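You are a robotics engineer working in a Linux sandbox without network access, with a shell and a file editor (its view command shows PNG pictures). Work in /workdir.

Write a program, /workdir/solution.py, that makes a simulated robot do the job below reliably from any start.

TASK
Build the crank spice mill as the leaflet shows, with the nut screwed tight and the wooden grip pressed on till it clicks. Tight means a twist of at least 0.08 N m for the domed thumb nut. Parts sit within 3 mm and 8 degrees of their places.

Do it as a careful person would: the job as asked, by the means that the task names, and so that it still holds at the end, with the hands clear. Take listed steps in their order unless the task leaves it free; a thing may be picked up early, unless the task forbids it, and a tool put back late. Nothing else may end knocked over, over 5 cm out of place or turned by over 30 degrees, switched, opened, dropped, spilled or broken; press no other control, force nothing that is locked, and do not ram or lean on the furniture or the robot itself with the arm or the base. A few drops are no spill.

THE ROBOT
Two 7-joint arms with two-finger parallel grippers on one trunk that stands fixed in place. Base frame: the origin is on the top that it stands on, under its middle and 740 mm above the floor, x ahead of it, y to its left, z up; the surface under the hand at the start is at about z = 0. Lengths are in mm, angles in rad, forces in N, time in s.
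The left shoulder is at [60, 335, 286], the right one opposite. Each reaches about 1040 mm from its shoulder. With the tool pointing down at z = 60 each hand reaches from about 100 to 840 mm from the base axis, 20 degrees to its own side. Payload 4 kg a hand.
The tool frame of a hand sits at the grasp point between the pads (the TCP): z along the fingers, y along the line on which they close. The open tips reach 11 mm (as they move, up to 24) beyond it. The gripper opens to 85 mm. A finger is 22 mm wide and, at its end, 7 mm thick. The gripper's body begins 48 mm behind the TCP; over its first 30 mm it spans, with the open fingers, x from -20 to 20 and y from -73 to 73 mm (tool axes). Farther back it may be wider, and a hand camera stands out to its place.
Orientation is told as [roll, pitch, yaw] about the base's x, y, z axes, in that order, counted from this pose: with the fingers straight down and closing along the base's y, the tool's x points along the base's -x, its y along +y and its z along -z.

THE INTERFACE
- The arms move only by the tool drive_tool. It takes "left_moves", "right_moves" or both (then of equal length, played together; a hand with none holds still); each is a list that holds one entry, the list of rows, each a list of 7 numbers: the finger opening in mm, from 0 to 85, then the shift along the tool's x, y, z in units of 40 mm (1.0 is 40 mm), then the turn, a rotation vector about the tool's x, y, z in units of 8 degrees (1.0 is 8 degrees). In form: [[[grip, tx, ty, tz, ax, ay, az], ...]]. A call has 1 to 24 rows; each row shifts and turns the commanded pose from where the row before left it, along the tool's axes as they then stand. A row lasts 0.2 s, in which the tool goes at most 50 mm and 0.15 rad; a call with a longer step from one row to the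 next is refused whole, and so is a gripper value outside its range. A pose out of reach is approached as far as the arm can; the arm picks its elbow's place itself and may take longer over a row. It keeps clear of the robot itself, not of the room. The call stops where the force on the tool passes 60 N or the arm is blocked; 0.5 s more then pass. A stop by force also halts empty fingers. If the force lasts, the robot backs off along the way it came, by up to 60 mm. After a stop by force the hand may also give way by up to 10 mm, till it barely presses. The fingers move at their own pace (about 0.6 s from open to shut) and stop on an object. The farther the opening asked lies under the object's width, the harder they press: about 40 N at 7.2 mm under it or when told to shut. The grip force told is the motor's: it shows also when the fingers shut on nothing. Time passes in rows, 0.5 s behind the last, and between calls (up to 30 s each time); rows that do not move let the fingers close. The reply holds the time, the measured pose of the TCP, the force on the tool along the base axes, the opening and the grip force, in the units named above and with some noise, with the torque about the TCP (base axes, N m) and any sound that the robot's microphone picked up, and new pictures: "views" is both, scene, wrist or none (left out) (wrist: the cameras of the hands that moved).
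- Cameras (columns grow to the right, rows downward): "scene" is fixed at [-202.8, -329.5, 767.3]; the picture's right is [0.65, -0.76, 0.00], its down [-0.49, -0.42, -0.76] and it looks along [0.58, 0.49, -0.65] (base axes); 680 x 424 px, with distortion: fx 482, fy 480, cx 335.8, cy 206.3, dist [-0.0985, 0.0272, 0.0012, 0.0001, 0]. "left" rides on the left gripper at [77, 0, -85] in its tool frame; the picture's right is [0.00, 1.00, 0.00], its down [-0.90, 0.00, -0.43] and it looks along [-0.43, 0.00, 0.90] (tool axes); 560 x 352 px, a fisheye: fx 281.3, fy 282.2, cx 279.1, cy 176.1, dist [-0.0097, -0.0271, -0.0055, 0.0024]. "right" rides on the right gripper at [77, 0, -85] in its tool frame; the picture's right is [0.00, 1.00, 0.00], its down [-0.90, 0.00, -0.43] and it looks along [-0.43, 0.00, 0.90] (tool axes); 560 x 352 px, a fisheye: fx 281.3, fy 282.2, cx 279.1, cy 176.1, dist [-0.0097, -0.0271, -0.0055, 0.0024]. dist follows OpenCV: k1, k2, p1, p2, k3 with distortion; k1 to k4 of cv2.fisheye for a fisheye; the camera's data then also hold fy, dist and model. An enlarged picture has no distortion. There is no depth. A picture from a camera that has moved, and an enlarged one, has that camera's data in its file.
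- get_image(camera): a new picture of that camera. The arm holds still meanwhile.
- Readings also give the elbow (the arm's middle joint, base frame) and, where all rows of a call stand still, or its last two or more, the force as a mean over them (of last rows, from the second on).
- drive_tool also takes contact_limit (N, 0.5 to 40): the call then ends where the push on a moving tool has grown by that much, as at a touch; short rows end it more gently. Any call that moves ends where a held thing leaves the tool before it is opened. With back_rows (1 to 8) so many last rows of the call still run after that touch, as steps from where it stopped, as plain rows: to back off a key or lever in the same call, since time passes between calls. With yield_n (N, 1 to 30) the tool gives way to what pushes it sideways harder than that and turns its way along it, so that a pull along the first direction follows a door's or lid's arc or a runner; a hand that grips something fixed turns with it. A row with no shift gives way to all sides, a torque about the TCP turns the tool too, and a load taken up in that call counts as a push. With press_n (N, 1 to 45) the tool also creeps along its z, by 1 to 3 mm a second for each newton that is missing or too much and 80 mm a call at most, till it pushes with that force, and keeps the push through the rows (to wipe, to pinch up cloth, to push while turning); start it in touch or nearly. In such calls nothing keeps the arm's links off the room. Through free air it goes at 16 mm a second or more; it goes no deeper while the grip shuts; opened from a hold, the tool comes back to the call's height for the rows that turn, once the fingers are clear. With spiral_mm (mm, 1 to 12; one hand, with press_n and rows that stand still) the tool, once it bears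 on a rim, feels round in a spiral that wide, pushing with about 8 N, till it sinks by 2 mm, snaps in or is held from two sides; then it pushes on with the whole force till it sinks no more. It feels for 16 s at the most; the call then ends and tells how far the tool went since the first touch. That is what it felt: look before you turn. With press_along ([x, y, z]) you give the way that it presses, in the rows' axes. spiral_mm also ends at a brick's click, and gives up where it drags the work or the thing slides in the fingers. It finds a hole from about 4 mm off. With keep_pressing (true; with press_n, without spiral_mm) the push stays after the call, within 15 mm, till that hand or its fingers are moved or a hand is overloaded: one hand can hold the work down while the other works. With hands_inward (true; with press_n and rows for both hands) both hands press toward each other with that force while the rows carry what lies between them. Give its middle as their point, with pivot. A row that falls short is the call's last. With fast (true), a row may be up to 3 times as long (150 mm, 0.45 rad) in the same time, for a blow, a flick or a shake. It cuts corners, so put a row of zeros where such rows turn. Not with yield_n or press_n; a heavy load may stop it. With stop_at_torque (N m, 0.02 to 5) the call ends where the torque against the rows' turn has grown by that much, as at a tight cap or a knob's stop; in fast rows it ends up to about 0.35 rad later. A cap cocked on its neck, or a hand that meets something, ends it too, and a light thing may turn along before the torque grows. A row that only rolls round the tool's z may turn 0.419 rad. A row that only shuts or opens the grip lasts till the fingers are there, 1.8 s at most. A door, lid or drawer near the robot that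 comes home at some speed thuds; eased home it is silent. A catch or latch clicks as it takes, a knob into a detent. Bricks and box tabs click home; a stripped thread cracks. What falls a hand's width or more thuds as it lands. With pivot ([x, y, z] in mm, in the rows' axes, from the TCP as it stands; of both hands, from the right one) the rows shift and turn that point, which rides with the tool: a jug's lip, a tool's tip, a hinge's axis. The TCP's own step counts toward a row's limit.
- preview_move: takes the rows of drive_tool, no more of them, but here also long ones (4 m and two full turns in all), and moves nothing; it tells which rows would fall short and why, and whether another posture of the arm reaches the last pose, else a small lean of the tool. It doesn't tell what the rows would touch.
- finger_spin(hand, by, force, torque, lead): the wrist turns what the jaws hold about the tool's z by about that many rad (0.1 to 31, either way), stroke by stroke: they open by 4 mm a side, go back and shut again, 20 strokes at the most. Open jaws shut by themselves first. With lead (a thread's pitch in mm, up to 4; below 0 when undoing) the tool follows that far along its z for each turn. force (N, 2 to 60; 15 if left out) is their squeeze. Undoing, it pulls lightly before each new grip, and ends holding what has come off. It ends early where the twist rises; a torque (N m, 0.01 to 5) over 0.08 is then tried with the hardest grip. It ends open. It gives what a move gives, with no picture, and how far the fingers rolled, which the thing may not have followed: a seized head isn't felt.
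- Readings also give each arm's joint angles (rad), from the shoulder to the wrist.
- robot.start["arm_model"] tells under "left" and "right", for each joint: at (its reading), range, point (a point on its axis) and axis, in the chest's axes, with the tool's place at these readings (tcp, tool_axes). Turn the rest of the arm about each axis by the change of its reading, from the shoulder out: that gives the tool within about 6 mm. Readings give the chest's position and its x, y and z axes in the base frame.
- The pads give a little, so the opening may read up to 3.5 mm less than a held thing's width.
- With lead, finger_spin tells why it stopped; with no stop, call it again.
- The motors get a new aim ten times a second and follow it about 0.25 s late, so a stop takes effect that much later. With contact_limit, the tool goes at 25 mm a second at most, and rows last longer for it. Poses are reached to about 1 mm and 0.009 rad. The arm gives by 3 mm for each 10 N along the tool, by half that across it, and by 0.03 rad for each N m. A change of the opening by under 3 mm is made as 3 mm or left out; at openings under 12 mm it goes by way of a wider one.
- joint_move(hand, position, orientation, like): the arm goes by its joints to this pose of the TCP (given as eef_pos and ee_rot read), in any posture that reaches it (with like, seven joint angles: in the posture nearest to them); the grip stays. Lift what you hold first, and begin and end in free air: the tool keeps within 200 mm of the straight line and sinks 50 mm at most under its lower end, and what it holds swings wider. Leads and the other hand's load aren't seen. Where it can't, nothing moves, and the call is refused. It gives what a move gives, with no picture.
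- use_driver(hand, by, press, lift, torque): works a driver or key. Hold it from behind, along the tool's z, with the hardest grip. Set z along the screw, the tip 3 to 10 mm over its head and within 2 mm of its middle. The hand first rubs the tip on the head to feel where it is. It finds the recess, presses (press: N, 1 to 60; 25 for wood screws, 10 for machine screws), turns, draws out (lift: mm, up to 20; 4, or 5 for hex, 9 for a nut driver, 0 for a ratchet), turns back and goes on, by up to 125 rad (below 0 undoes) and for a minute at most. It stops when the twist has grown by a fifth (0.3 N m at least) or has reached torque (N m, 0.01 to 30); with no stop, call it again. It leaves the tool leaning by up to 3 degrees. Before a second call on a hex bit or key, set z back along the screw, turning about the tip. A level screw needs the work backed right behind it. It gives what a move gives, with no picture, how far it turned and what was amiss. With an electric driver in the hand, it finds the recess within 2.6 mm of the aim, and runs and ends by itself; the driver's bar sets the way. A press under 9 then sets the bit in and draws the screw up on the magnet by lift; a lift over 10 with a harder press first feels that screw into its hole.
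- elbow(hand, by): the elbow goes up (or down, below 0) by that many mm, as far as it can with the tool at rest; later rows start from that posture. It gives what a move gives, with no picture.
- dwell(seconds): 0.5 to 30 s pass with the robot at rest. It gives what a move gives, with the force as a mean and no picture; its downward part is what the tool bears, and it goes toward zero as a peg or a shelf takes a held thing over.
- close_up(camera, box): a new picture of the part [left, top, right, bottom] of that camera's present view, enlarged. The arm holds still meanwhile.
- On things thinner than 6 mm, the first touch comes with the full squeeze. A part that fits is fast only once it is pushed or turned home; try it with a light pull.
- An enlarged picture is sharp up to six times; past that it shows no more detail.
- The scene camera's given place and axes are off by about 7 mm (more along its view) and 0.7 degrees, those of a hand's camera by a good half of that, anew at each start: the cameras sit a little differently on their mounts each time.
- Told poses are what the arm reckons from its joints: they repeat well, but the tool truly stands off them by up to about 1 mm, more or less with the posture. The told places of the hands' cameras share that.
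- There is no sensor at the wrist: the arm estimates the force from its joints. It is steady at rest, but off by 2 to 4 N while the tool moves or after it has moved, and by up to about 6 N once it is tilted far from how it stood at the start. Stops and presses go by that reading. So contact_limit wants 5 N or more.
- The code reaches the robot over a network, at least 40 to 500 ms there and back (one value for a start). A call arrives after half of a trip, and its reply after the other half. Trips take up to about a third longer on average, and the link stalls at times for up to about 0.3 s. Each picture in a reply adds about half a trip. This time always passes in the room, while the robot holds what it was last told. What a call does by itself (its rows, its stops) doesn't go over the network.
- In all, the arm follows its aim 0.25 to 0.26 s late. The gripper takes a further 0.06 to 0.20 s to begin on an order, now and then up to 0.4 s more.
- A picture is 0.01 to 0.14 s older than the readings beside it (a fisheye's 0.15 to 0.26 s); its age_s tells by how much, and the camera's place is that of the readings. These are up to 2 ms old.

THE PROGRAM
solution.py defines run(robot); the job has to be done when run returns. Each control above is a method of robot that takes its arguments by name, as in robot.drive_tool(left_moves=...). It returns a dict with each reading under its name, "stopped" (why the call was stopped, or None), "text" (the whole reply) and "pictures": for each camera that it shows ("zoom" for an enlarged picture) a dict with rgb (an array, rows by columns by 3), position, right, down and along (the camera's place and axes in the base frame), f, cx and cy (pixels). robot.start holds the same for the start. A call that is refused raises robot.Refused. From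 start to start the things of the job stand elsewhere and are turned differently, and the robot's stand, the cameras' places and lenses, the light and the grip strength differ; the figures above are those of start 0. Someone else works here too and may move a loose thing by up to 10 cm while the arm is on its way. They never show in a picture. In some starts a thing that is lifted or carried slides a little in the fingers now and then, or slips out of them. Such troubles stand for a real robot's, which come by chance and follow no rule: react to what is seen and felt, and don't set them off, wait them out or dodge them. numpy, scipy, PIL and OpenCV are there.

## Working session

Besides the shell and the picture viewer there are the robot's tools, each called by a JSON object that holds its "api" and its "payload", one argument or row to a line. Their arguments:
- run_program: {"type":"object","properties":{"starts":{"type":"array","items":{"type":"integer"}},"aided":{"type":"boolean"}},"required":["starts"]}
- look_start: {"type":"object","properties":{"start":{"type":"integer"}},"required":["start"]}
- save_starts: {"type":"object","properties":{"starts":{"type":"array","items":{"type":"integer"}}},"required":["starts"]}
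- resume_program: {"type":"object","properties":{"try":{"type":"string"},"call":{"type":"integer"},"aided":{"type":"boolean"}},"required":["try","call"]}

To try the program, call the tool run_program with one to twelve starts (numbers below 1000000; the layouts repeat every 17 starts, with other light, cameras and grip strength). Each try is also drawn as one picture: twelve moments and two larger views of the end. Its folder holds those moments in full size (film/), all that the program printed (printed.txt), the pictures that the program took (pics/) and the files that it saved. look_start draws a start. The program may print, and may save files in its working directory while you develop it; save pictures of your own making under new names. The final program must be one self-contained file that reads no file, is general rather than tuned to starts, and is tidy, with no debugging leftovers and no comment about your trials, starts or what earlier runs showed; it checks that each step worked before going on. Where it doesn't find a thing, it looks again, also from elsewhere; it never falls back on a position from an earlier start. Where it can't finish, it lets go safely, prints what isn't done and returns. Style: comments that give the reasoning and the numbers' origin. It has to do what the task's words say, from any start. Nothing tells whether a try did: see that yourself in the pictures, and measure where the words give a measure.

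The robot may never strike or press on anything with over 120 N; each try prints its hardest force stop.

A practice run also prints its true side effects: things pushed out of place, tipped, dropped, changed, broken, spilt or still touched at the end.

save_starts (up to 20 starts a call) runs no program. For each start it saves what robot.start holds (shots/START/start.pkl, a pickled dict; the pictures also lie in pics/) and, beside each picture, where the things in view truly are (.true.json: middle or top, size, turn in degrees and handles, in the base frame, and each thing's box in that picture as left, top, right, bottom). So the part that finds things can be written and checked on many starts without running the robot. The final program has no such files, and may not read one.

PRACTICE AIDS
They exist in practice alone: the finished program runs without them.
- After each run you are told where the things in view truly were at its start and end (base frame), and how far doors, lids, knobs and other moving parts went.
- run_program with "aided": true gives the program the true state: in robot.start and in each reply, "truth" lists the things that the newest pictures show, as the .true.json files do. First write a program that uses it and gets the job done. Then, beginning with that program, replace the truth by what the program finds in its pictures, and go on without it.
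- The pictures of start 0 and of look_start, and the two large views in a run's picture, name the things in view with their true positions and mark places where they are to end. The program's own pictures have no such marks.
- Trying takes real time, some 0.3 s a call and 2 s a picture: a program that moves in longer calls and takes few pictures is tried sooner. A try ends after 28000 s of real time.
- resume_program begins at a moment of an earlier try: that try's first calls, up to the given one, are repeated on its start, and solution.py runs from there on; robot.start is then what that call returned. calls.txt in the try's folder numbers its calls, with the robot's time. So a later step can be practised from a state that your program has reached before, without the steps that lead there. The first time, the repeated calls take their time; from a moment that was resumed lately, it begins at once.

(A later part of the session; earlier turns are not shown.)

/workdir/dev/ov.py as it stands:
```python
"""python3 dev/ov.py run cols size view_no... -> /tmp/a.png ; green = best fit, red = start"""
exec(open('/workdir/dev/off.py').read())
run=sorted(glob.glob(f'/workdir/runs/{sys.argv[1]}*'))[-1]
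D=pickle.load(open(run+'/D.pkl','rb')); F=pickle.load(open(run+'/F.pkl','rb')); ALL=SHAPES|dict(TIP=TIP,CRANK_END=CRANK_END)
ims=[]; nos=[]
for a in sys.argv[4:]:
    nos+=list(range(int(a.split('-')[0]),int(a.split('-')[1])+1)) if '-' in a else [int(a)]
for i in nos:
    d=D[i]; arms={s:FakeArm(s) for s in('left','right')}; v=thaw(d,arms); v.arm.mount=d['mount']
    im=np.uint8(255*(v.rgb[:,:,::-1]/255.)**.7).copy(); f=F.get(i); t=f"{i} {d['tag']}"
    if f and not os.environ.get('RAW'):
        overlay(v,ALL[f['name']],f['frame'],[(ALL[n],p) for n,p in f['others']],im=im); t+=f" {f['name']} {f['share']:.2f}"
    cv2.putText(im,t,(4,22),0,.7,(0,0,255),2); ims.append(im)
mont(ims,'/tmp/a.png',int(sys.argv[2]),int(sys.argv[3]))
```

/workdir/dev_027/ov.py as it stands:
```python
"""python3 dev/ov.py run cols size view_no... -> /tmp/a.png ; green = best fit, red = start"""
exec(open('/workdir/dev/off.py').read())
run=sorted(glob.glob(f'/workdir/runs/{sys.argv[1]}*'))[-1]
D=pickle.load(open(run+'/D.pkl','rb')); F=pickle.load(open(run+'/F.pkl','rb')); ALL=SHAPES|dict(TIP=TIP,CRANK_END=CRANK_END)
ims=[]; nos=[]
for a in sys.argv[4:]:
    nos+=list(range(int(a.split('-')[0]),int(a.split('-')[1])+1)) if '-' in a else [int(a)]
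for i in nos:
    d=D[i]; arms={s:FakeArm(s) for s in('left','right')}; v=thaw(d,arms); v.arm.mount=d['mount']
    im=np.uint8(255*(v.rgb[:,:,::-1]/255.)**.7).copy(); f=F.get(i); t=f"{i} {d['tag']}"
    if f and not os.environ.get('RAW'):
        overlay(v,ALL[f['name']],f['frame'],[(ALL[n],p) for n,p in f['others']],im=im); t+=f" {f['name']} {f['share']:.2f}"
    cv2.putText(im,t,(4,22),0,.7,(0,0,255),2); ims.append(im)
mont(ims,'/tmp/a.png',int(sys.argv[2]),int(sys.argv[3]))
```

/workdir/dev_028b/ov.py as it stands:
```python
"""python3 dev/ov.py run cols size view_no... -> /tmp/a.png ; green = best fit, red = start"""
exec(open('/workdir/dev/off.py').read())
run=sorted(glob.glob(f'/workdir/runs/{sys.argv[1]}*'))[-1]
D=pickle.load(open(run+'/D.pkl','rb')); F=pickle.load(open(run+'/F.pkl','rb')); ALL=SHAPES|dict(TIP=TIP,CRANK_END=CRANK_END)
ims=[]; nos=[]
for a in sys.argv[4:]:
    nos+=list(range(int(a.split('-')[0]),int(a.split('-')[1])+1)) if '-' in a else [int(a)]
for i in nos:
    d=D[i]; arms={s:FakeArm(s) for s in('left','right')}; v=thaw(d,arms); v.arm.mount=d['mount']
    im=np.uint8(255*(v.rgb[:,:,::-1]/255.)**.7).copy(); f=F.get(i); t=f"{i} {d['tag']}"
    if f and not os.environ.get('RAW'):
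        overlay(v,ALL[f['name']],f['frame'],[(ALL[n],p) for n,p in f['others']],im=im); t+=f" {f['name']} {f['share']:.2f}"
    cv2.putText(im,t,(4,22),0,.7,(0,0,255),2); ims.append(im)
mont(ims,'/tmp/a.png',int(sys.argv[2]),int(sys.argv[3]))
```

{"api": "run_program", "payload": {
  "starts": [34,35,38,39,41,42,43,44,45,46,49,50],
  "aided": true
}}

```text
start 34: the program ran to its end; ended at 1421 s after 608 calls; force stops 0; side effects: none; picture: runs/029_start34/film.png
truly, at the start (base frame, mm): mill body middle [433.0, 171.0, 43.0], turned -81.0 degrees; grounds drawer middle [266.0, 397.0, 24.0], turned -94.0 degrees; ring burr middle [274.0, 538.0, 19.0], turned 164.0 degrees; burr spindle middle [445.0, 384.0, 78.0], turned -94.0 degrees; brass hopper middle [383.0, 489.0, 29.0], turned -94.0 degrees; hopper cover middle [260.0, 6.0, 17.0], turned -94.0 degrees; spacer collar middle [367.0, 25.0, 10.0], turned -94.0 degrees; setting ring middle [363.0, -30.0, 9.0], turned -94.0 degrees; crank arm middle [490.0, -120.0, 22.0], turned -68.0 degrees; domed thumb nut middle [360.0, -88.0, 14.0], turned -94.0 degrees; crank grip middle [226.0, -95.0, 21.0], turned -46.0 degrees; crank tray middle [338.0, -29.0, 7.0], turned -94.0 degrees; burr tray middle [349.0, 441.0, 8.0], turned -94.0 degrees; leaflet middle [624.0, 164.0, 133.0], turned -90.0 degrees
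truly, at the end (base frame, mm): mill body middle [400.0, 171.0, 43.0], turned -91.0 degrees; grounds drawer middle [380.0, 171.0, 32.0], turned -91.0 degrees; ring burr middle [400.0, 171.0, 83.0], turned 89.0 degrees; burr spindle middle [400.0, 171.0, 125.0], turned 0.0 degrees; brass hopper middle [400.0, 171.0, 111.0], turned -124.0 degrees; hopper cover middle [400.0, 171.0, 143.0], turned 42.0 degrees; setting ring middle [400.0, 171.0, 174.0], turned 48.0 degrees; crank arm middle [399.0, 131.0, 187.0], turned -90.0 degrees; domed thumb nut middle [400.0, 171.0, 197.0], turned 179.0 degrees; crank grip middle [399.0, 91.0, 194.0], turned 19.0 degrees; burr tray middle [349.0, 441.0, 8.0], turned -94.0 degrees; crank tray middle [338.0, -29.0, 7.0], turned -94.0 degrees
trouble: the right hand has no free way
trouble: the right hand has no free way
the mill is built

start 35: the program ran to its end; ended at 878 s after 373 calls; force stops 0; side effects: none; picture: runs/029_start35/film.png
truly, at the start (base frame, mm): mill body middle [353.0, -101.0, 43.0], turned 40.0 degrees; grounds drawer middle [254.0, 119.0, 24.0], turned -97.0 degrees; ring burr middle [266.0, 237.0, 19.0], turned -159.0 degrees; burr spindle middle [433.0, 96.0, 78.0], turned -97.0 degrees; brass hopper middle [376.0, 204.0, 29.0], turned -97.0 degrees; hopper cover middle [240.0, -328.0, 17.0], turned -86.0 degrees; spacer collar middle [343.0, -296.0, 10.0], turned -86.0 degrees; setting ring middle [347.0, -350.0, 9.0], turned -86.0 degrees; crank arm middle [448.0, -292.0, 20.0], turned -96.0 degrees; domed thumb nut middle [352.0, -408.0, 14.0], turned -86.0 degrees; crank grip middle [223.0, -413.0, 21.0], turned 115.0 degrees; crank tray middle [322.0, -352.0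, 7.0], turned -86.0 degrees; leaflet middle [640.0, -128.0, 133.0], turned -88.0 degrees; burr tray middle [340.0, 159.0, 8.0], turned -97.0 degrees
truly, at the end (base frame, mm): mill body middle [415.0, -98.0, 43.0], turned -90.0 degrees; grounds drawer middle [393.0, -99.0, 32.0], turned -90.0 degrees; ring burr middle [266.0, 237.0, 19.0], turned -159.0 degrees; burr spindle middle [433.0, 96.0, 78.0], turned -97.0 degrees; brass hopper middle [376.0, 204.0, 29.0], turned -97.0 degrees; hopper cover middle [240.0, -328.0, 17.0], turned -86.0 degrees; spacer collar middle [343.0, -296.0, 10.0], turned -86.0 degrees; setting ring middle [347.0, -350.0, 9.0], turned -86.0 degrees; crank arm middle [448.0, -292.0, 20.0], turned -96.0 degrees; domed thumb nut middle [352.0, -408.0, 14.0], turned -86.0 degrees; crank grip middle [223.0, -413.0, 21.0], turned 115.0 degrees; crank tray middle [322.0, -352.0, 7.0], turned -86.0 degrees
trouble: the drawer still stands out by 2.3 mm
trouble: the drawer still stands out by 2.4 mm
trouble: the drawer still stands out by 2.4 mm
trouble: the drawer still stands out by 2.1 mm
trouble: the drawer still stands out by 1.9 mm
not done: slide the drawer in; put the ring burr on; put the spindle on; put the hopper on; put the cover on;

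start 38: the program ran to its end; ended at 3368 s after 1282 calls; force stops 0; side effects: none; picture: runs/029_start38/film.png
truly, at the start (base frame, mm): mill body middle [319.0, 71.0, 43.0], turned 83.0 degrees; grounds drawer middle [258.0, 306.0, 24.0], turned -96.0 degrees; ring burr middle [225.0, 426.0, 19.0], turned 105.0 degrees; burr spindle middle [437.0, 286.0, 78.0], turned -96.0 degrees; brass hopper middle [378.0, 393.0, 29.0], turned -96.0 degrees; hopper cover middle [289.0, -94.0, 17.0], turned 61.0 degrees; spacer collar middle [401.0, -80.0, 10.0], turned -90.0 degrees; setting ring middle [401.0, -135.0, 9.0], turned -90.0 degrees; crank arm middle [473.0, -144.0, 16.0], turned 0.0 degrees; domed thumb nut middle [401.0, -193.0, 14.0], turned -90.0 degrees; crank grip middle [141.0, -203.0, 17.0], turned 6.0 degrees; burr tray middle [343.0, 347.0, 8.0], turned -96.0 degrees; crank tray middle [376.0, -135.0, 7.0], turned -90.0 degrees; leaflet middle [636.0, 90.0, 133.0], turned -90.0 degrees
truly, at the end (base frame, mm): mill body middle [438.0, 72.0, 43.0], turned -89.0 degrees; grounds drawer middle [418.0, 72.0, 32.0], turned -89.0 degrees; brass hopper middle [437.0, 72.0, 111.0], turned -127.0 degrees; hopper cover middle [436.0, 72.0, 143.0], turned 136.0 degrees; spacer collar middle [436.0, 73.0, 162.0], turned -150.0 degrees; setting ring middle [436.0, 73.0, 173.0], turned -14.0 degrees; crank arm middle [436.0, 112.0, 188.0], turned 90.0 degrees; domed thumb nut middle [435.0, 73.0, 198.0], turned 38.0 degrees; crank grip middle [522.0, -17.0, 14.0], turned 66.0 degrees; burr tray middle [342.0, 347.0, 8.0], turned -96.0 degrees; crank tray middle [376.0, -135.0, 7.0], turned -90.0 degrees
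the body is not where it was
trouble: the drawer still stands out by 20.8 mm
the body is not where it was
trouble: the drawer still stands out by 16.8 mm
trouble: the left hand fell 10 mm and 0.01 rad short (no reason given)
trouble: the right hand fell 135 mm and 0.29 rad short (stopped in row 4 (right hand): the held thing left the
the grip is not where it was
looking for the grip: the left hand has no free way
looking for the grip: the right hand can't get a view of [  79. -390.   20.]
trouble: the grip is not to be found
looking for the grip: the left hand fell 11 mm and 0.01 rad short (no reason given)
looking for the grip: the right hand fell 246 mm and 0.92 rad short (out of reach)
trouble: the grip is not to be found
trouble: no hand can get at the grip
trouble: no hand can get at the grip
not done: press the grip on; point the crank

start 39: the program ran to its end; ended at 1652 s after 690 calls; force stops 0; side effects: none; picture: runs/029_start39/film.png
truly, at the start (base frame, mm): mill body middle [291.0, 194.0, 43.0], turned -159.0 degrees; grounds drawer middle [196.0, 380.0, 24.0], turned -90.0 degrees; ring burr middle [4.0, 473.0, 15.0], turned 4.0 degrees; burr spindle middle [376.0, 380.0, 78.0], turned -90.0 degrees; brass hopper middle [306.0, 480.0, 29.0], turned -90.0 degrees; hopper cover middle [196.0, -5.0, 17.0], turned -90.0 degrees; spacer collar middle [301.0, 20.0, 10.0], turned -90.0 degrees; setting ring middle [301.0, -35.0, 9.0], turned -90.0 degrees; crank arm middle [233.0, 80.0, 14.0], turned 178.0 degrees; domed thumb nut middle [301.0, -93.0, 14.0], turned -90.0 degrees; crank grip middle [108.0, 6.0, 17.0], turned 131.0 degrees; leaflet middle [542.0, 194.0, 133.0], turned -91.0 degrees; crank tray middle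 [276.0, -35.0, 7.0], turned -90.0 degrees; burr tray middle [276.0, 430.0, 8.0], turned -90.0 degrees
truly, at the end (base frame, mm): mill body middle [341.0, 193.0, 43.0], turned -91.0 degrees; grounds drawer middle [320.0, 193.0, 32.0], turned -91.0 degrees; burr spindle middle [341.0, 193.0, 125.0], turned -2.0 degrees; brass hopper middle [342.0, 193.0, 111.0], turned 0.0 degrees; hopper cover middle [342.0, 193.0, 143.0], turned -149.0 degrees; spacer collar middle [341.0, 193.0, 162.0], turned -165.0 degrees; setting ring middle [341.0, 193.0, 174.0], turned -152.0 degrees; crank arm middle [340.0, 153.0, 187.0], turned -92.0 degrees; domed thumb nut middle [341.0, 193.0, 197.0], turned 174.0 degrees; crank grip middle [338.0, 113.0, 194.0], turned 83.0 degrees; burr tray middle [276.0, 430.0, 8.0], turned -90.0 degrees; crank tray middle [276.0, -35.0, 7.0], turned -90.0 degrees
the cover is not where it was
the collar is not where it was
trouble: the right hand fell 119 mm and 0.30 rad short (out of reach)
the mill is built

start 41: the program ran to its end; ended at 2205 s after 843 calls; force stops 0; side effects: none; picture: runs/029_start41/film.png
truly, at the start (base frame, mm): mill body middle [397.0, 95.0, 43.0], turned -125.0 degrees; grounds drawer middle [296.0, 332.0, 24.0], turned 176.0 degrees; ring burr middle [168.0, 340.0, 15.0], turned -129.0 degrees; burr spindle middle [476.0, 280.0, 78.0], turned -90.0 degrees; brass hopper middle [406.0, 380.0, 29.0], turned -90.0 degrees; hopper cover middle [296.0, -105.0, 17.0], turned -90.0 degrees; spacer collar middle [401.0, -80.0, 10.0], turned -90.0 degrees; setting ring middle [401.0, -135.0, 9.0], turned -90.0 degrees; crank arm middle [404.0, -51.0, 20.0], turned -169.0 degrees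; domed thumb nut middle [401.0, -193.0, 14.0], turned -90.0 degrees; crank grip middle [142.0, -188.0, 17.0], turned -144.0 degrees; burr tray middle [376.0, 330.0, 8.0], turned -90.0 degrees; leaflet middle [645.0, 96.0, 133.0], turned -89.0 degrees; crank tray middle [376.0, -135.0, 7.0], turned -90.0 degrees
truly, at the end (base frame, mm): mill body middle [402.0, 97.0, 43.0], turned -91.0 degrees; grounds drawer middle [381.0, 97.0, 32.0], turned -91.0 degrees; ring burr middle [402.0, 97.0, 83.0], turned 61.0 degrees; burr spindle middle [408.0, 101.0, 125.0], turned -120.0 degrees; brass hopper middle [402.0, 97.0, 111.0], turned -120.0 degrees; hopper cover middle [396.0, 93.0, 149.0], turned -23.0 degrees; spacer collar middle [401.0, -80.0, 10.0], turned -90.0 degrees; setting ring middle [401.0, -135.0, 9.0], turned -90.0 degrees; crank arm middle [404.0, -51.0, 20.0], turned -169.0 degrees; domed thumb nut middle [401.0, -193.0, 14.0], turned -90.0 degrees; crank grip middle [142.0, -188.0, 17.0], turned -144.0 degrees; burr tray middle [376.0, 330.0, 8.0], turned -90.0 degrees; crank tray middle [376.0, -135.0, 7.0], turned -90.0 degrees
fell 237 mm and 0.98 rad short (out of reach)
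looking for the cover: the right hand can't get a view of [ 10. -13.  33.]
looking for the cover: the left hand can't get a view of [  62. -329.   13.]
looking for the cover: the left hand can't get a view of [ 57. 333.  13.]
looking for the cover: the right hand has no free way
trouble: the cover is not to be found
looking for the cover: the left hand can't get a view of [ 62. 330.  13.]
looking for the cover: the left hand can't get a view of [ 58. 332.   9.]
looking for the cover: the left hand can't get a view of [  62. -329.   13.]
looking for the cover: the left hand fell 241 mm and 0.99 rad short (out of reach)
looking for the cover: the left hand can't get a view of [ 57. 334.  13.]
looking for the cover: the left hand can't get a view of [ 63. 329.  13.]
looking for the cover: the left hand has no free way
looking for the cover: the right hand has no free way
looking for the cover: the left hand can't get a view of [ 63. 329.  13.]
trouble: the cover is not to be found
looking for the cover: the left hand can't get a view of [ 62. 329.  13.]
looking for the cover: the left hand can't get a view of [ 59. 332.   9.]
looking for the cover: the left hand can't get a view of [  62. -329.   13.]
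looking for the cover: the left hand fell 240 mm and 1.00 rad short (out of reach)
looking for the cover: the left hand can't get a view of [ 57. 334.  13.]
looking for the cover: the left hand can't get a view of [ 63. 329.  13.]
looking for the cover: the left hand has no free way
looking for the cover: the right hand has no free way
looking for the cover: the left hand can't get a view of [ 63. 329.  13.]
trouble: the cover is not to be found
looking for the cover: the left hand can't get a view of [ 62. 330.  13.]
looking for the cover: the left hand can't get a view of [ 58. 331.   8.]
looking for the cover: the left hand can't get a view of [  62. -329.   13.]
looking for the cover: the left hand fell 240 mm and 0.99 rad short (out of reach)
looking for the cover: the left hand can't get a view of [ 58. 334.  13.]
looking for the cover: the left hand can't get a view of [ 63. 329.  13.]
looking for the cover: the left hand has no free way
looking for the cover: the right hand has no free way
looking for the cover: the left hand can't get a view of [ 62. 329.  13.]
trouble: the cover is not to be found
not done: put the cover on; put the collar on; put the setting ring on; put the crank on; screw the nut tight;

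start 42: the program ran to its end; ended at 1006 s after 427 calls; force stops 0; side effects: none; picture: runs/029_start42/film.png
truly, at the start (base frame, mm): mill body middle [345.0, 169.0, 43.0], turned 67.0 degrees; grounds drawer middle [296.0, 380.0, 24.0], turned -90.0 degrees; ring burr middle [186.0, 423.0, 15.0], turned -162.0 degrees; burr spindle middle [476.0, 380.0, 78.0], turned -90.0 degrees; brass hopper middle [406.0, 480.0, 29.0], turned -90.0 degrees; hopper cover middle [296.0, -5.0, 17.0], turned -90.0 degrees; spacer collar middle [401.0, 20.0, 10.0], turned -90.0 degrees; setting ring middle [401.0, -35.0, 9.0], turned -90.0 degrees; crank arm middle [495.0, -104.0, 24.0], turned -116.0 degrees; domed thumb nut middle [401.0, -93.0, 14.0], turned -90.0 degrees; crank grip middle [187.0, -123.0, 17.0], turned 171.0 degrees; crank tray middle [376.0, -35.0, 7.0], turned -90.0 degrees; burr tray middle [376.0, 430.0, 8.0], turned -90.0 degrees; leaflet middle [644.0, 204.0, 133.0], turned -90.0 degrees
truly, at the end (base frame, mm): mill body middle [485.0, 169.0, 43.0], turned -90.0 degrees; grounds drawer middle [459.0, 169.0, 32.0], turned -90.0 degrees; ring burr middle [186.0, 423.0, 15.0], turned -162.0 degrees; burr spindle middle [476.0, 380.0, 78.0], turned -90.0 degrees; brass hopper middle [406.0, 480.0, 29.0], turned -90.0 degrees; hopper cover middle [296.0, -5.0, 17.0], turned -90.0 degrees; spacer collar middle [401.0, 20.0, 10.0], turned -90.0 degrees; setting ring middle [401.0, -35.0, 9.0], turned -90.0 degrees; crank arm middle [495.0, -104.0, 24.0], turned -116.0 degrees; domed thumb nut middle [401.0, -93.0, 14.0], turned -90.0 degrees; crank grip middle [187.0, -123.0, 17.0], turned 171.0 degrees; burr tray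 middle [376.0, 430.0, 8.0], turned -90.0 degrees; crank tray middle [376.0, -35.0, 7.0], turned -90.0 degrees
the body is not where it was
trouble: the drawer still stands out by 20.6 mm
the body is not where it was
trouble: the drawer still stands out by 19.0 mm
the body is not where it was
trouble: the drawer still stands out by 17.6 mm
the body is not where it was
trouble: the drawer still stands out by 18.3 mm
trouble: the drawer still stands out by 6.2 mm
trouble: the right hand fell 9 mm and 0.00 rad short (no reason given)
not done: slide the drawer in; put the ring burr on; put the spindle on; put the hopper on; put the cover on;

start 43: the program ran to its end; ended at 1414 s after 635 calls; force stops 0; side effects: none; picture: runs/029_start43/film.png
truly, at the start (base frame, mm): mill body middle [376.0, -83.0, 43.0], turned -9.0 degrees; grounds drawer middle [296.0, 80.0, 24.0], turned -90.0 degrees; ring burr middle [134.0, 55.0, 15.0], turned 151.0 degrees; burr spindle middle [476.0, 80.0, 78.0], turned -90.0 degrees; brass hopper middle [406.0, 180.0, 29.0], turned -90.0 degrees; hopper cover middle [257.0, -305.0, 17.0], turned -89.0 degrees; spacer collar middle [362.0, -278.0, 10.0], turned -89.0 degrees; setting ring middle [363.0, -333.0, 9.0], turned -89.0 degrees; crank arm middle [499.0, -379.0, 22.0], turned 10.0 degrees; domed thumb nut middle [364.0, -391.0, 14.0], turned -89.0 degrees; crank grip middle [249.0, -407.0, 21.0], turned -79.0 degrees; crank tray middle [338.0, -334.0, 7.0], turned -89.0 degrees; leaflet middle [636.0, -110.0, 133.0], turned -90.0 degrees; burr tray middle [376.0, 130.0, 8.0], turned -90.0 degrees
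truly, at the end (base frame, mm): mill body middle [403.0, -92.0, 43.0], turned -90.0 degrees; grounds drawer middle [383.0, -91.0, 32.0], turned -90.0 degrees; ring burr middle [402.0, -93.0, 83.0], turned 75.0 degrees; burr spindle middle [403.0, -92.0, 125.0], turned -1.0 degrees; brass hopper middle [402.0, -92.0, 111.0], turned -135.0 degrees; hopper cover middle [403.0, -92.0, 143.0], turned -150.0 degrees; spacer collar middle [402.0, -92.0, 162.0], turned -168.0 degrees; setting ring middle [403.0, -92.0, 174.0], turned 6.0 degrees; crank arm middle [402.0, -131.0, 187.0], turned -91.0 degrees; domed thumb nut middle [403.0, -92.0, 197.0], turned -118.0 degrees; crank grip middle [402.0, -172.0, 194.0], turned -77.0 degrees; crank tray middle [338.0, -334.0, 7.0], turned -89.0 degrees
trouble: the right hand fell 1 mm and 0.00 rad short (stopped in row 4 (right hand): the held thing left the t
the mill is built

start 44: the program ran to its end; ended at 1523 s after 684 calls; force stops 0; side effects: none; picture: runs/029_start44/film.png
truly, at the start (base frame, mm): mill body middle [411.0, -142.0, 43.0], turned 25.0 degrees; grounds drawer middle [269.0, 60.0, 24.0], turned -81.0 degrees; ring burr middle [229.0, 147.0, 19.0], turned -157.0 degrees; burr spindle middle [446.0, 88.0, 78.0], turned -81.0 degrees; brass hopper middle [361.0, 176.0, 29.0], turned -81.0 degrees; hopper cover middle [292.0, -306.0, 17.0], turned -17.0 degrees; spacer collar middle [383.0, -298.0, 10.0], turned -88.0 degrees; setting ring middle [385.0, -353.0, 9.0], turned -88.0 degrees; crank arm middle [508.0, -421.0, 24.0], turned -38.0 degrees; domed thumb nut middle [386.0, -411.0, 14.0], turned -88.0 degrees; crank grip middle [237.0, -404.0, 21.0], turned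 21.0 degrees; crank tray middle [360.0, -354.0, 7.0], turned -88.0 degrees; leaflet middle [632.0, -129.0, 133.0], turned -92.0 degrees; burr tray middle [340.0, 122.0, 8.0], turned -81.0 degrees
truly, at the end (base frame, mm): mill body middle [400.0, -141.0, 43.0], turned -90.0 degrees; grounds drawer middle [380.0, -142.0, 32.0], turned -90.0 degrees; ring burr middle [399.0, -142.0, 83.0], turned 136.0 degrees; burr spindle middle [399.0, -142.0, 125.0], turned 90.0 degrees; brass hopper middle [399.0, -141.0, 111.0], turned 161.0 degrees; hopper cover middle [399.0, -141.0, 143.0], turned -17.0 degrees; spacer collar middle [399.0, -142.0, 163.0], turned -169.0 degrees; setting ring middle [399.0, -142.0, 174.0], turned -127.0 degrees; crank arm middle [399.0, -181.0, 187.0], turned -90.0 degrees; domed thumb nut middle [399.0, -142.0, 197.0], turned 12.0 degrees; crank grip middle [400.0, -222.0, 194.0], turned -83.0 degrees; crank tray middle [360.0, -354.0, 7.0], turned -88.0 degrees
trouble: the hopper catches 16.2 mm over its seat
trouble: the hopper catches 15.8 mm over its seat
the mill is built

start 45: the program ran to its end; ended at 861 s after 378 calls; force stops 0; side effects: none; picture: runs/029_start45/film.png
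truly, at the start (base frame, mm): mill body middle [371.0, 91.0, 43.0], turned 79.0 degrees; grounds drawer middle [197.0, 282.0, 24.0], turned -97.0 degrees; ring burr middle [199.0, 387.0, 19.0], turned -97.0 degrees; burr spindle middle [375.0, 260.0, 78.0], turned -97.0 degrees; brass hopper middle [318.0, 367.0, 29.0], turned -97.0 degrees; hopper cover middle [234.0, -135.0, 17.0], turned -166.0 degrees; spacer collar middle [351.0, -130.0, 10.0], turned -90.0 degrees; setting ring middle [351.0, -185.0, 9.0], turned -90.0 degrees; crank arm middle [366.0, -70.0, 12.0], turned -5.0 degrees; domed thumb nut middle [351.0, -243.0, 14.0], turned -90.0 degrees; crank grip middle [156.0, -237.0, 17.0], turned 105.0 degrees; leaflet middle [586.0, 40.0, 133.0], turned -90.0 degrees; burr tray middle [282.0, 321.0, 8.0], turned -97.0 degrees; crank tray middle [326.0, -185.0, 7.0], turned -90.0 degrees; leaflet middle [584.0, 60.0, 793.0], turned -90.0 degrees
truly, at the end (base frame, mm): mill body middle [416.0, 90.0, 43.0], turned -92.0 degrees; grounds drawer middle [394.0, 90.0, 32.0], turned -91.0 degrees; ring burr middle [199.0, 387.0, 19.0], turned -97.0 degrees; burr spindle middle [376.0, 259.0, 78.0], turned -97.0 degrees; brass hopper middle [318.0, 367.0, 29.0], turned -97.0 degrees; hopper cover middle [234.0, -135.0, 17.0], turned -166.0 degrees; spacer collar middle [351.0, -130.0, 10.0], turned -90.0 degrees; setting ring middle [351.0, -185.0, 9.0], turned -90.0 degrees; crank arm middle [366.0, -70.0, 12.0], turned -5.0 degrees; domed thumb nut middle [351.0, -243.0, 14.0], turned -90.0 degrees; crank grip middle [156.0, -237.0, 17.0], turned 105.0 degrees; crank tray middle [326.0, -185.0, 7.0], turned -90.0 degrees; burr tray middle [282.0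, 321.0, 8.0], turned -97.0 degrees
trouble: the drawer still stands out by 4.1 mm
trouble: the drawer still stands out by 3.5 mm
trouble: the drawer still stands out by 4.3 mm
trouble: the drawer still stands out by 2.7 mm
trouble: the drawer still stands out by 3.4 mm
not done: slide the drawer in; put the ring burr on; put the spindle on; put the hopper on; put the cover on;

start 46: the program ran to its end; ended at 1436 s after 613 calls; force stops 0; side effects: none; picture: runs/029_start46/film.png
truly, at the start (base frame, mm): mill body middle [330.0, 255.0, 43.0], turned 19.0 degrees; grounds drawer middle [235.0, 423.0, 24.0], turned -85.0 degrees; ring burr middle [203.0, 562.0, 19.0], turned 19.0 degrees; burr spindle middle [415.0, 440.0, 78.0], turned -85.0 degrees; brass hopper middle [335.0, 533.0, 29.0], turned -85.0 degrees; hopper cover middle [236.0, 68.0, 18.0], turned -119.0 degrees; spacer collar middle [351.0, 70.0, 10.0], turned -90.0 degrees; setting ring middle [351.0, 15.0, 9.0], turned -90.0 degrees; crank arm middle [364.0, 130.0, 12.0], turned 176.0 degrees; domed thumb nut middle [351.0, -43.0, 14.0], turned -90.0 degrees; crank grip middle [249.0, -61.0, 21.0], turned 171.0 degrees; burr tray middle [310.0, 481.0, 8.0], turned -85.0 degrees; crank tray middle [326.0, 15.0, 7.0], turned -90.0 degrees; leaflet middle [590.0, 204.0, 133.0], turned -90.0 degrees
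truly, at the end (base frame, mm): mill body middle [393.0, 255.0, 43.0], turned -89.0 degrees; grounds drawer middle [372.0, 255.0, 32.0], turned -89.0 degrees; ring burr middle [393.0, 255.0, 83.0], turned 19.0 degrees; burr spindle middle [393.0, 255.0, 125.0], turned 2.0 degrees; brass hopper middle [394.0, 255.0, 111.0], turned -146.0 degrees; hopper cover middle [393.0, 255.0, 143.0], turned -179.0 degrees; setting ring middle [393.0, 254.0, 174.0], turned -134.0 degrees; crank arm middle [394.0, 215.0, 187.0], turned -88.0 degrees; domed thumb nut middle [393.0, 254.0, 197.0], turned 34.0 degrees; crank grip middle [395.0, 175.0, 194.0], turned 146.0 degrees; burr tray middle [310.0, 481.0, 8.0], turned -85.0 degrees; crank tray middle [326.0, 15.0, 7.0], turned -90.0 degrees
the mill is built

start 49: the program ran to its end; ended at 1500 s after 725 calls; force stops 0; side effects: none; picture: runs/029_start49/film.png
truly, at the start (base frame, mm): mill body middle [318.0, 90.0, 43.0], turned -180.0 degrees; grounds drawer middle [253.0, 296.0, 24.0], turned -96.0 degrees; ring burr middle [255.0, 401.0, 19.0], turned -96.0 degrees; burr spindle middle [432.0, 275.0, 78.0], turned -96.0 degrees; brass hopper middle [374.0, 383.0, 29.0], turned -96.0 degrees; hopper cover middle [296.0, -105.0, 17.0], turned -90.0 degrees; spacer collar middle [401.0, -80.0, 10.0], turned -90.0 degrees; setting ring middle [401.0, -135.0, 9.0], turned -90.0 degrees; crank arm middle [405.0, -120.0, 26.0], turned 134.0 degrees; domed thumb nut middle [401.0, -193.0, 14.0], turned -90.0 degrees; crank grip middle [180.0, -112.0, 17.0], turned 15.0 degrees; crank tray middle [376.0, -135.0, 7.0], turned -90.0 degrees; burr tray middle [338.0, 336.0, 8.0], turned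 -96.0 degrees; leaflet middle [647.0, 110.0, 133.0], turned -90.0 degrees
truly, at the end (base frame, mm): mill body middle [409.0, 92.0, 43.0], turned -90.0 degrees; grounds drawer middle [388.0, 91.0, 32.0], turned -90.0 degrees; ring burr middle [408.0, 93.0, 83.0], turned 144.0 degrees; burr spindle middle [409.0, 93.0, 125.0], turned -2.0 degrees; brass hopper middle [408.0, 93.0, 111.0], turned -142.0 degrees; hopper cover middle [408.0, 93.0, 143.0], turned 30.0 degrees; spacer collar middle [409.0, 93.0, 162.0], turned -81.0 degrees; setting ring middle [409.0, 93.0, 174.0], turned 10.0 degrees; crank arm middle [409.0, 54.0, 187.0], turned -91.0 degrees; domed thumb nut middle [409.0, 93.0, 197.0], turned -172.0 degrees; crank grip middle [408.0, 13.0, 195.0], turned -18.0 degrees; burr tray middle [338.0, 336.0, 8.0], turned -96.0 degrees; crank tray middle [376.0, -135.0, 7.0], turned -90.0 degrees
the body is not where it was
trouble: the drawer still stands out by 8.9 mm
trouble: the right hand fell 3 mm and 0.00 rad short (stopped in row 4 (right hand): the held thing left the t
the mill is built

start 50: the program ran to its end; ended at 1351 s after 617 calls; force stops 0; side effects: none; picture: runs/029_start50/film.png
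truly, at the start (base frame, mm): mill body middle [314.0, -89.0, 43.0], turned 131.0 degrees; grounds drawer middle [242.0, 101.0, 24.0], turned -88.0 degrees; ring burr middle [199.0, 201.0, 19.0], turned 59.0 degrees; burr spindle middle [421.0, 107.0, 78.0], turned -88.0 degrees; brass hopper middle [348.0, 205.0, 29.0], turned -88.0 degrees; hopper cover middle [206.0, -343.0, 17.0], turned -84.0 degrees; spacer collar middle [308.0, -306.0, 10.0], turned -84.0 degrees; setting ring middle [314.0, -361.0, 9.0], turned -84.0 degrees; crank arm middle [379.0, -384.0, 25.0], turned 124.0 degrees; domed thumb nut middle [320.0, -418.0, 14.0], turned -84.0 degrees; crank grip middle [169.0, -429.0, 21.0], turned -69.0 degrees; leaflet middle [595.0, -131.0, 133.0], turned -90.0 degrees; burr tray middle [320.0, 154.0, 8.0], turned -88.0 degrees; crank tray middle [289.0, -364.0, 7.0], turned -84.0 degrees; leaflet middle [584.0, -90.0, 793.0], turned -90.0 degrees
truly, at the end (base frame, mm): mill body middle [402.0, -92.0, 43.0], turned -89.0 degrees; grounds drawer middle [380.0, -93.0, 32.0], turned -89.0 degrees; ring burr middle [402.0, -93.0, 83.0], turned 149.0 degrees; burr spindle middle [402.0, -93.0, 125.0], turned 179.0 degrees; brass hopper middle [401.0, -93.0, 111.0], turned -89.0 degrees; hopper cover middle [402.0, -93.0, 143.0], turned -24.0 degrees; spacer collar middle [402.0, -93.0, 162.0], turned -91.0 degrees; setting ring middle [402.0, -93.0, 174.0], turned -123.0 degrees; crank arm middle [402.0, -132.0, 187.0], turned -90.0 degrees; domed thumb nut middle [402.0, -93.0, 197.0], turned -97.0 degrees; crank grip middle [402.0, -173.0, 194.0], turned -125.0 degrees; crank tray middle [289.0, -364.0, 7.0], turned -84.0 degrees
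the mill is built
```

```bash
cd /workdir; for s in 42 35 45 38 49 34 43 44 46 50 39 41; do echo "== $s"; awk '/STEP 2 /,/STEP 3 /' runs/029_start$s/log.txt | grep -E "release drawer|\] drawer |inspect .* body True|lower" | sed -E 's/  +/ /g; s/\[ /[/g; s/ TRUE.*tilt/ tilt/' | cut -c1-120 | tail -n +1 | head -7; done
```

```text
== 42
[137 v50 323s] lower False [239.2 198.1 4.5][0.2 -0.1 -179.9] F [1.1 -0.2 1.1]
[137 v50 323s] release drawer [239.2 198.1 4.5][0.2 -0.1 -179.9]
[176 v56 397s] lower False [306.8 170.1 12.9][0.2 0.1 -90. ] F [1.1 -0.6 2.7]
[176 v56 397s] release drawer [306.8 170.1 12.9][0.2 0.1 -90. ]
[185 v58 419s] inspect left body True [0.61 0.62] [399.5 169.7 0. ][0. 0. -90.6] tilt 0
[191 v59 436s] drawer 42.48195646564267 [0.6] [307. 170. 8.4][6.9 0. -90. ] tilt 7
[223 v65 506s] inspect left body True [0.6 0.54] [421.4 169.6 0. ][0. 0. -0.6] tilt 0
== 35
[155 v49 348s] lower False [305.5 -98. 12.5][0.2 -0. -90.1] F [-1.2 -1. 3.2]
[155 v49 348s] release drawer [305.5 -98. 12.5][0.2 -0. -90.1]
[161 v51 356s] inspect right body True [0.6 0.53] [398.4 -99.8 0. ][0. 0. -90.5] tilt 0
[167 v52 375s] drawer 44.037361268350026 [0.56] [304.3 -99.2 7.7][6.9 0. -90.1] tilt 7
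[187 v54 419s] inspect right body True [0.58 0.54] [401.4 -99.7 0. ][0. 0. -90.6] tilt 0
[193 v55 438s] drawer 2.3044498069432393 [0.63] [349.1 -100.4 12. ][0. 0. -90.2] tilt 0
[201 v57 460s] inspect right body True [0.58 0.54] [401.4 -99.8 0. ][0. 0. -90.7] tilt 0
== 45
[139 v48 312s] lower False [226.9 85.7 1.7][-0.1 -0.2 149.8] F [-0.4 -2.3 0.7]
[139 v48 312s] release drawer [226.9 85.7 1.7][-0.1 -0.2 149.8]
[170 v54 365s] lower False [300.1 91.4 12.2][0.2 -0.2 -89.9] F [-1.6 -3.8 0.4]
[170 v54 365s] release drawer [300.1 91.4 12.2][0.2 -0.2 -89.9]
[176 v56 374s] inspect left body True [0.61 0.56] [392.5 91.3 0. ][0. 0. -90.9] tilt 0
[181 v57 390s] drawer 44.05448800708467 [0.58] [298.5 91.8 7.7][6.9 -0. -90. ] tilt 7
[205 v59 439s] inspect left body True [0.63 0.6 ] [397.7 91.3 0. ][0. 0. -91.1] tilt 0
== 38
[139 v49 306s] lower False [307.7 70. 12.2][-0.1 -0.1 -89.9] F [-1.2 0.5 0.3]
[139 v49 306s] release drawer [307.7 70. 12.2][-0.1 -0.1 -89.9]
[148 v51 324s] inspect left body True [0.69 0.59] [400. 70.8 0. ][0. 0. -89.3] tilt 0
[154 v52 342s] drawer 42.76685884892214 [0.65] [307.2 69.8 8.4][6.9 0. -90. ] tilt 7
[186 v58 409s] inspect left body True [0.72 0.59] [421.6 72.4 0. ][0. 0. 0.7] tilt 0
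[191 v59 425s] drawer 20.815987178822184 [0.61] [350.8 69.8 12. ][0. 0. -88.9] tilt 0
[199 v61 446s] inspect left body True [0.73 0.57] [421.7 72. 0. ][0. 0. -89.3] tilt 0
== 49
[145 v50 274s] lower False [305.1 89.8 12.9][-0.1 0.2 -89.9] F [-1.1 -0.6 -0.9]
[145 v50 274s] release drawer [305.1 89.8 12.9][-0.1 0.2 -89.9]
[154 v52 291s] inspect left body True [0.66 0.57] [398. 91.2 0. ][0. 0. -89.5] tilt 0
[160 v53 307s] drawer 43.143566951262756 [0.61] [304.8 90. 8.4][6.9 0. -90. ] tilt 7
[192 v59 366s] inspect left body True [0.64 0.54] [407.1 92. 0. ][0. 0. 0.4] tilt 0
[197 v60 381s] drawer 8.854793088652627 [0.48] [348.3 90. 12. ][0. 0. -89.5] tilt 0
[205 v62 400s] inspect left body True [0.67 0.55] [407.3 91.9 0. ][0. 0. -89.6] tilt 0
== 34
[128 v46 255s] lower False [239.8 200.4 1.2][-0.1 0.1 -179.7] F [-0.8 0.8 1. ]
[128 v46 255s] release drawer [239.8 200.4 1.2][-0.1 0.1 -179.7]
[165 v52 320s] lower False [306.5 172.3 12.5][-0.2 0. -90.5] F [-1.8 -1.8 1.6]
[165 v52 320s] release drawer [306.5 172.3 12.5][-0.2 0. -90.5]
[174 v54 341s] inspect left body True [0.63 0.7 ] [399.2 171.2 0. ][0. 0. -90.6] tilt 0
[179 v55 355s] drawer 42.618416183081365 [0.57] [306.6 172.4 8.4][6.9 0. -90.4] tilt 7
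[197 v57 396s] inspect left body True [0.68 0.72] [399.9 171.3 0. ][0. 0. -90.4] tilt 0
== 43
[152 v50 306s] lower False [308.2 -92.6 12.9][-0.2 -0. -90.1] F [1. -0.4 0.8]
[152 v50 306s] release drawer [308.2 -92.6 12.9][-0.2 -0. -90.1]
[161 v52 324s] inspect right body True [0.62 0.59] [401. -92.8 0. ][0. 0. -90.4] tilt 0
[166 v53 342s] drawer 43.391204437381816 [0.59] [307.6 -93. 8.4][6.9 0. -89.7] tilt 7
[187 v55 385s] inspect right body True [0.65 0.58] [403. -92.7 0. ][0. 0. -90.7] tilt 0
[192 v56 403s] drawer 0.21765286081466684 [0.61] [352.8 -91.2 12. ][0. 0. -90.4] tilt 0
== 44
[160 v49 347s] lower False [306.7 -141. 12.7][-0.1 0.4 -89.4] F [0.1 0.7 -0.2]
[160 v49 347s] release drawer [306.7 -141. 12.7][-0.1 0.4 -89.4]
[169 v51 365s] inspect right body True [0.55 0.45] [398.7 -141.4 0. ][0. 0. -90.3] tilt 0
[176 v52 384s] drawer 41.758163864088374 [0.55] [306.9 -141.8 8.4][6.9 0. -89.2] tilt 7
[200 v54 430s] inspect right body True [0.49 0.56] [399.3 -140.8 0. ][0. 0. -90.1] tilt 0
[207 v55 449s] drawer -1.122944642493792 [0.56] [350.4 -141.3 12. ][0. 0. -90.5] tilt 0
== 46
[135 v50 298s] lower True [240.3 255.7 0.6][-0.1 0.1 179.8] F [-1.1 -0.8 3.1]
[135 v50 298s] release drawer [240.3 255.7 0.6][-0.1 0.1 179.8]
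[165 v56 357s] lower False [297.8 253.4 12.4][0.1 -0. -89.9] F [-0.6 -0.3 0.1]
[165 v56 357s] release drawer [297.8 253.4 12.4][0.1 -0. -89.9]
[173 v58 377s] inspect left body True [0.6 0.63] [390.4 254.6 0. ][0. 0. -89.] tilt 0
[178 v59 391s] drawer 42.65086314763175 [0.48] [297.8 253.2 8.4][6.9 0. -89.8] tilt 7
[197 v61 434s] inspect left body True [0.64 0.71] [392.1 254.6 0. ][0. 0. -88.9] tilt 0
== 50
[153 v51 331s] lower False [307.7 -92.8 12.7][-0.1 0.3 -89.9] F [-1.9 4.8 0.3]
[153 v51 331s] release drawer [307.7 -92.8 12.7][-0.1 0.3 -89.9]
[159 v53 340s] inspect right body True [0.67 0.59] [400.6 -92.5 0. ][0. 0. -88.6] tilt 0
[165 v54 358s] drawer 42.411947007387084 [0.53] [308.2 -94.6 8.4][6.9 0. -89.7] tilt 7
[186 v56 402s] inspect right body True [0.61 0.49] [402.8 -92.8 0. ][0. 0. -88.4] tilt 0
[191 v57 420s] drawer 1.2599604752809341 [0.63] [351.6 -94.5 12. ][0. 0. -88.2] tilt 0
== 39
[144 v49 336s] lower True [134.2 188.8 0.5][-0.1 0.2 -150. ] F [-0.7 0.5 -1. ]
[144 v49 336s] release drawer [134.2 188.8 0.5][-0.1 0.2 -150. ]
[175 v55 397s] lower False [247.3 193.5 12.8][-0.4 0.1 -90.3] F [-0.9 0.7 -1.6]
[175 v55 397s] release drawer [247.3 193.5 12.8][-0.4 0.1 -90.3]
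[184 v57 416s] inspect left body True [0.63 0.67] [339.6 193.4 0. ][0. 0. -90.4] tilt 0
[190 v58 434s] drawer 42.59335941075642 [0.61] [247. 193.8 8.4][6.9 0. -90.3] tilt 7
[212 v60 483s] inspect left body True [0.67 0.71] [340.9 193.4 0. ][0. 0. -90.7] tilt 0
== 41
[136 v46 273s] lower False [255.9 90.8 -0.2][-0.2 -0.1 150.2] F [-1.8 0.4 2.8]
[136 v46 273s] release drawer [255.9 90.8 -0.2][-0.2 -0.1 150.2]
[166 v52 321s] lower False [309.2 97.6 12.6][-0.1 0. -90. ] F [-0.4 0.2 0.4]
[166 v52 321s] release drawer [309.2 97.6 12.6][-0.1 0. -90. ]
[172 v54 329s] inspect left body True [0.63 0.55] [400.8 97.5 0. ][0. 0. -91.1] tilt 0
[177 v55 344s] drawer 43.200577201422504 [0.58] [307.5 97.2 8.4][6.9 0. -90. ] tilt 7
[201 v57 390s] inspect left body True [0.64 0.54] [401.7 97. 0. ][0. 0. -91.2] tilt 0
```

```bash
cd /workdir; export OMP_NUM_THREADS=1; awk '/STEP 2 /,/STEP 3 /' runs/029_start42/log.txt | sed -E 's/  +/ /g; s/\[ /[/g' | cut -c1-190 | sed -n '12,40p'; python3 dev/ov.py 029_start42 3 460 59 66 75 64 65 74
```

```text
[167 v56 379s] check drawer 0.64 TRUE d[-0.4 -0.2 0.5] yaw -98 tilt 0
[176 v56 397s] lower False [306.8 170.1 12.9][0.2 0.1 -90. ] F [1.1 -0.6 2.7]
[176 v56 397s] release drawer [306.8 170.1 12.9][0.2 0.1 -90. ]
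[185 v58 419s] inspect left body True [0.61 0.62] [399.5 169.7 0. ][0. 0. -90.6] TRUE d[-0.5 0.3 0. ] yaw -91 tilt 0
[191 v59 436s] drawer 42.48195646564267 [0.6] [307. 170. 8.4][6.9 0. -90. ] TRUE d[0.6 -0. -0.3] yaw -90 tilt 7
[215 v61 489s] inspect left body False [0.07 0.18] [397.6 170.1 0. ][0. 0. -90.6] TRUE d[23.4 -0.1 -0. ] yaw -91 tilt 0
[215 v61 489s] the body is not where it was
[215 v61 489s] seek body
[223 v65 506s] inspect left body True [0.6 0.54] [421.4 169.6 0. ][0. 0. -0.6] TRUE d[-0.4 0.4 0. ] yaw -91 tilt 0
[228 v66 522s] drawer 20.55164829036454 [0.54] [350.8 170.2 12. ][0. 0. -90.7] TRUE d[0.2 0.2 0.6] yaw -91 tilt 0
[228 v66 522s] trouble: the drawer still stands out by 20.6 mm
[228 v66 522s] at slide_drawer_in < attempt [('left', '[297. 559.4 251.2][-179.8 -0.2 44. ]', 85.3), ('right', '[333.4 171.8 157.1][-179.8 -0.1 179.6]', 85.3)]
[236 v68 544s] inspect left body True [0.56 0.53] [421.3 169.6 0. ][0. 0. -90.5] TRUE d[-0.3 0.4 -0. ] yaw -91 tilt 0
[241 v69 560s] drawer 20.14464723666231 [0.56] [351.1 170.1 12. ][0. 0. -90.6] TRUE d[-0.1 0.2 0.6] yaw -91 tilt 0
[265 v71 609s] inspect left body False [0.05 0.18] [419.5 169.9 0. ][0. 0. -90.4] TRUE d[21.5 0.1 0. ] yaw -90 tilt 0
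[265 v71 609s] the body is not where it was
[265 v71 609s] seek body
[273 v75 626s] inspect left body True [0.66 0.55] [441.1 169.6 0. ][0. 0. -0.5] TRUE d[-0.1 0.4 -0. ] yaw -90 tilt 0
[278 v76 641s] drawer 18.95902293438644 [0.53] [372.1 170. 12. ][0. 0. -90.5] TRUE d[-0.1 0.3 0.6] yaw -90 tilt 0
[278 v76 641s] trouble: the drawer still stands out by 19.0 mm
[278 v76 641s] at slide_drawer_in < attempt [('left', '[298.2 560. 251.7][-179.9 0.2 44.2]', 84.8), ('right', '[353.1 171.7 158.7][-179.8 -0.1 179.6]', 85.3)]
[287 v78 664s] inspect left body True [0.59 0.53] [441.2 169.8 0. ][0. 0. -90.4] TRUE d[-0.2 0.2 -0. ] yaw -90 tilt 0
[292 v79 680s] drawer 18.951840974996855 [0.5] [372.2 170. 12. ][0. 0. -90.5] TRUE d[-0.2 0.2 0.6] yaw -90 tilt 0
[316 v81 730s] inspect left body False [0.1 0.23] [445.4 169.3 0. ][0. 0. -90.6] TRUE d[13.6 -0.3 -0. ] yaw -90 tilt 0
[316 v81 730s] the body is not where it was
[316 v81 730s] seek body
[324 v85 747s] inspect left body True [0.61 0.53] [459.7 169.4 0. ][0. 0. -0.3] TRUE d[-0.7 -0.4 0. ] yaw -90 tilt 0
[329 v86 763s] drawer 17.648839267374626 [0.49] [392.1 169.8 12. ][0. 0. -90.4] TRUE d[-0.1 0.4 0.6] yaw -90 tilt 0
[329 v86 763s] trouble: the drawer still stands out by 17.6 mm
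```

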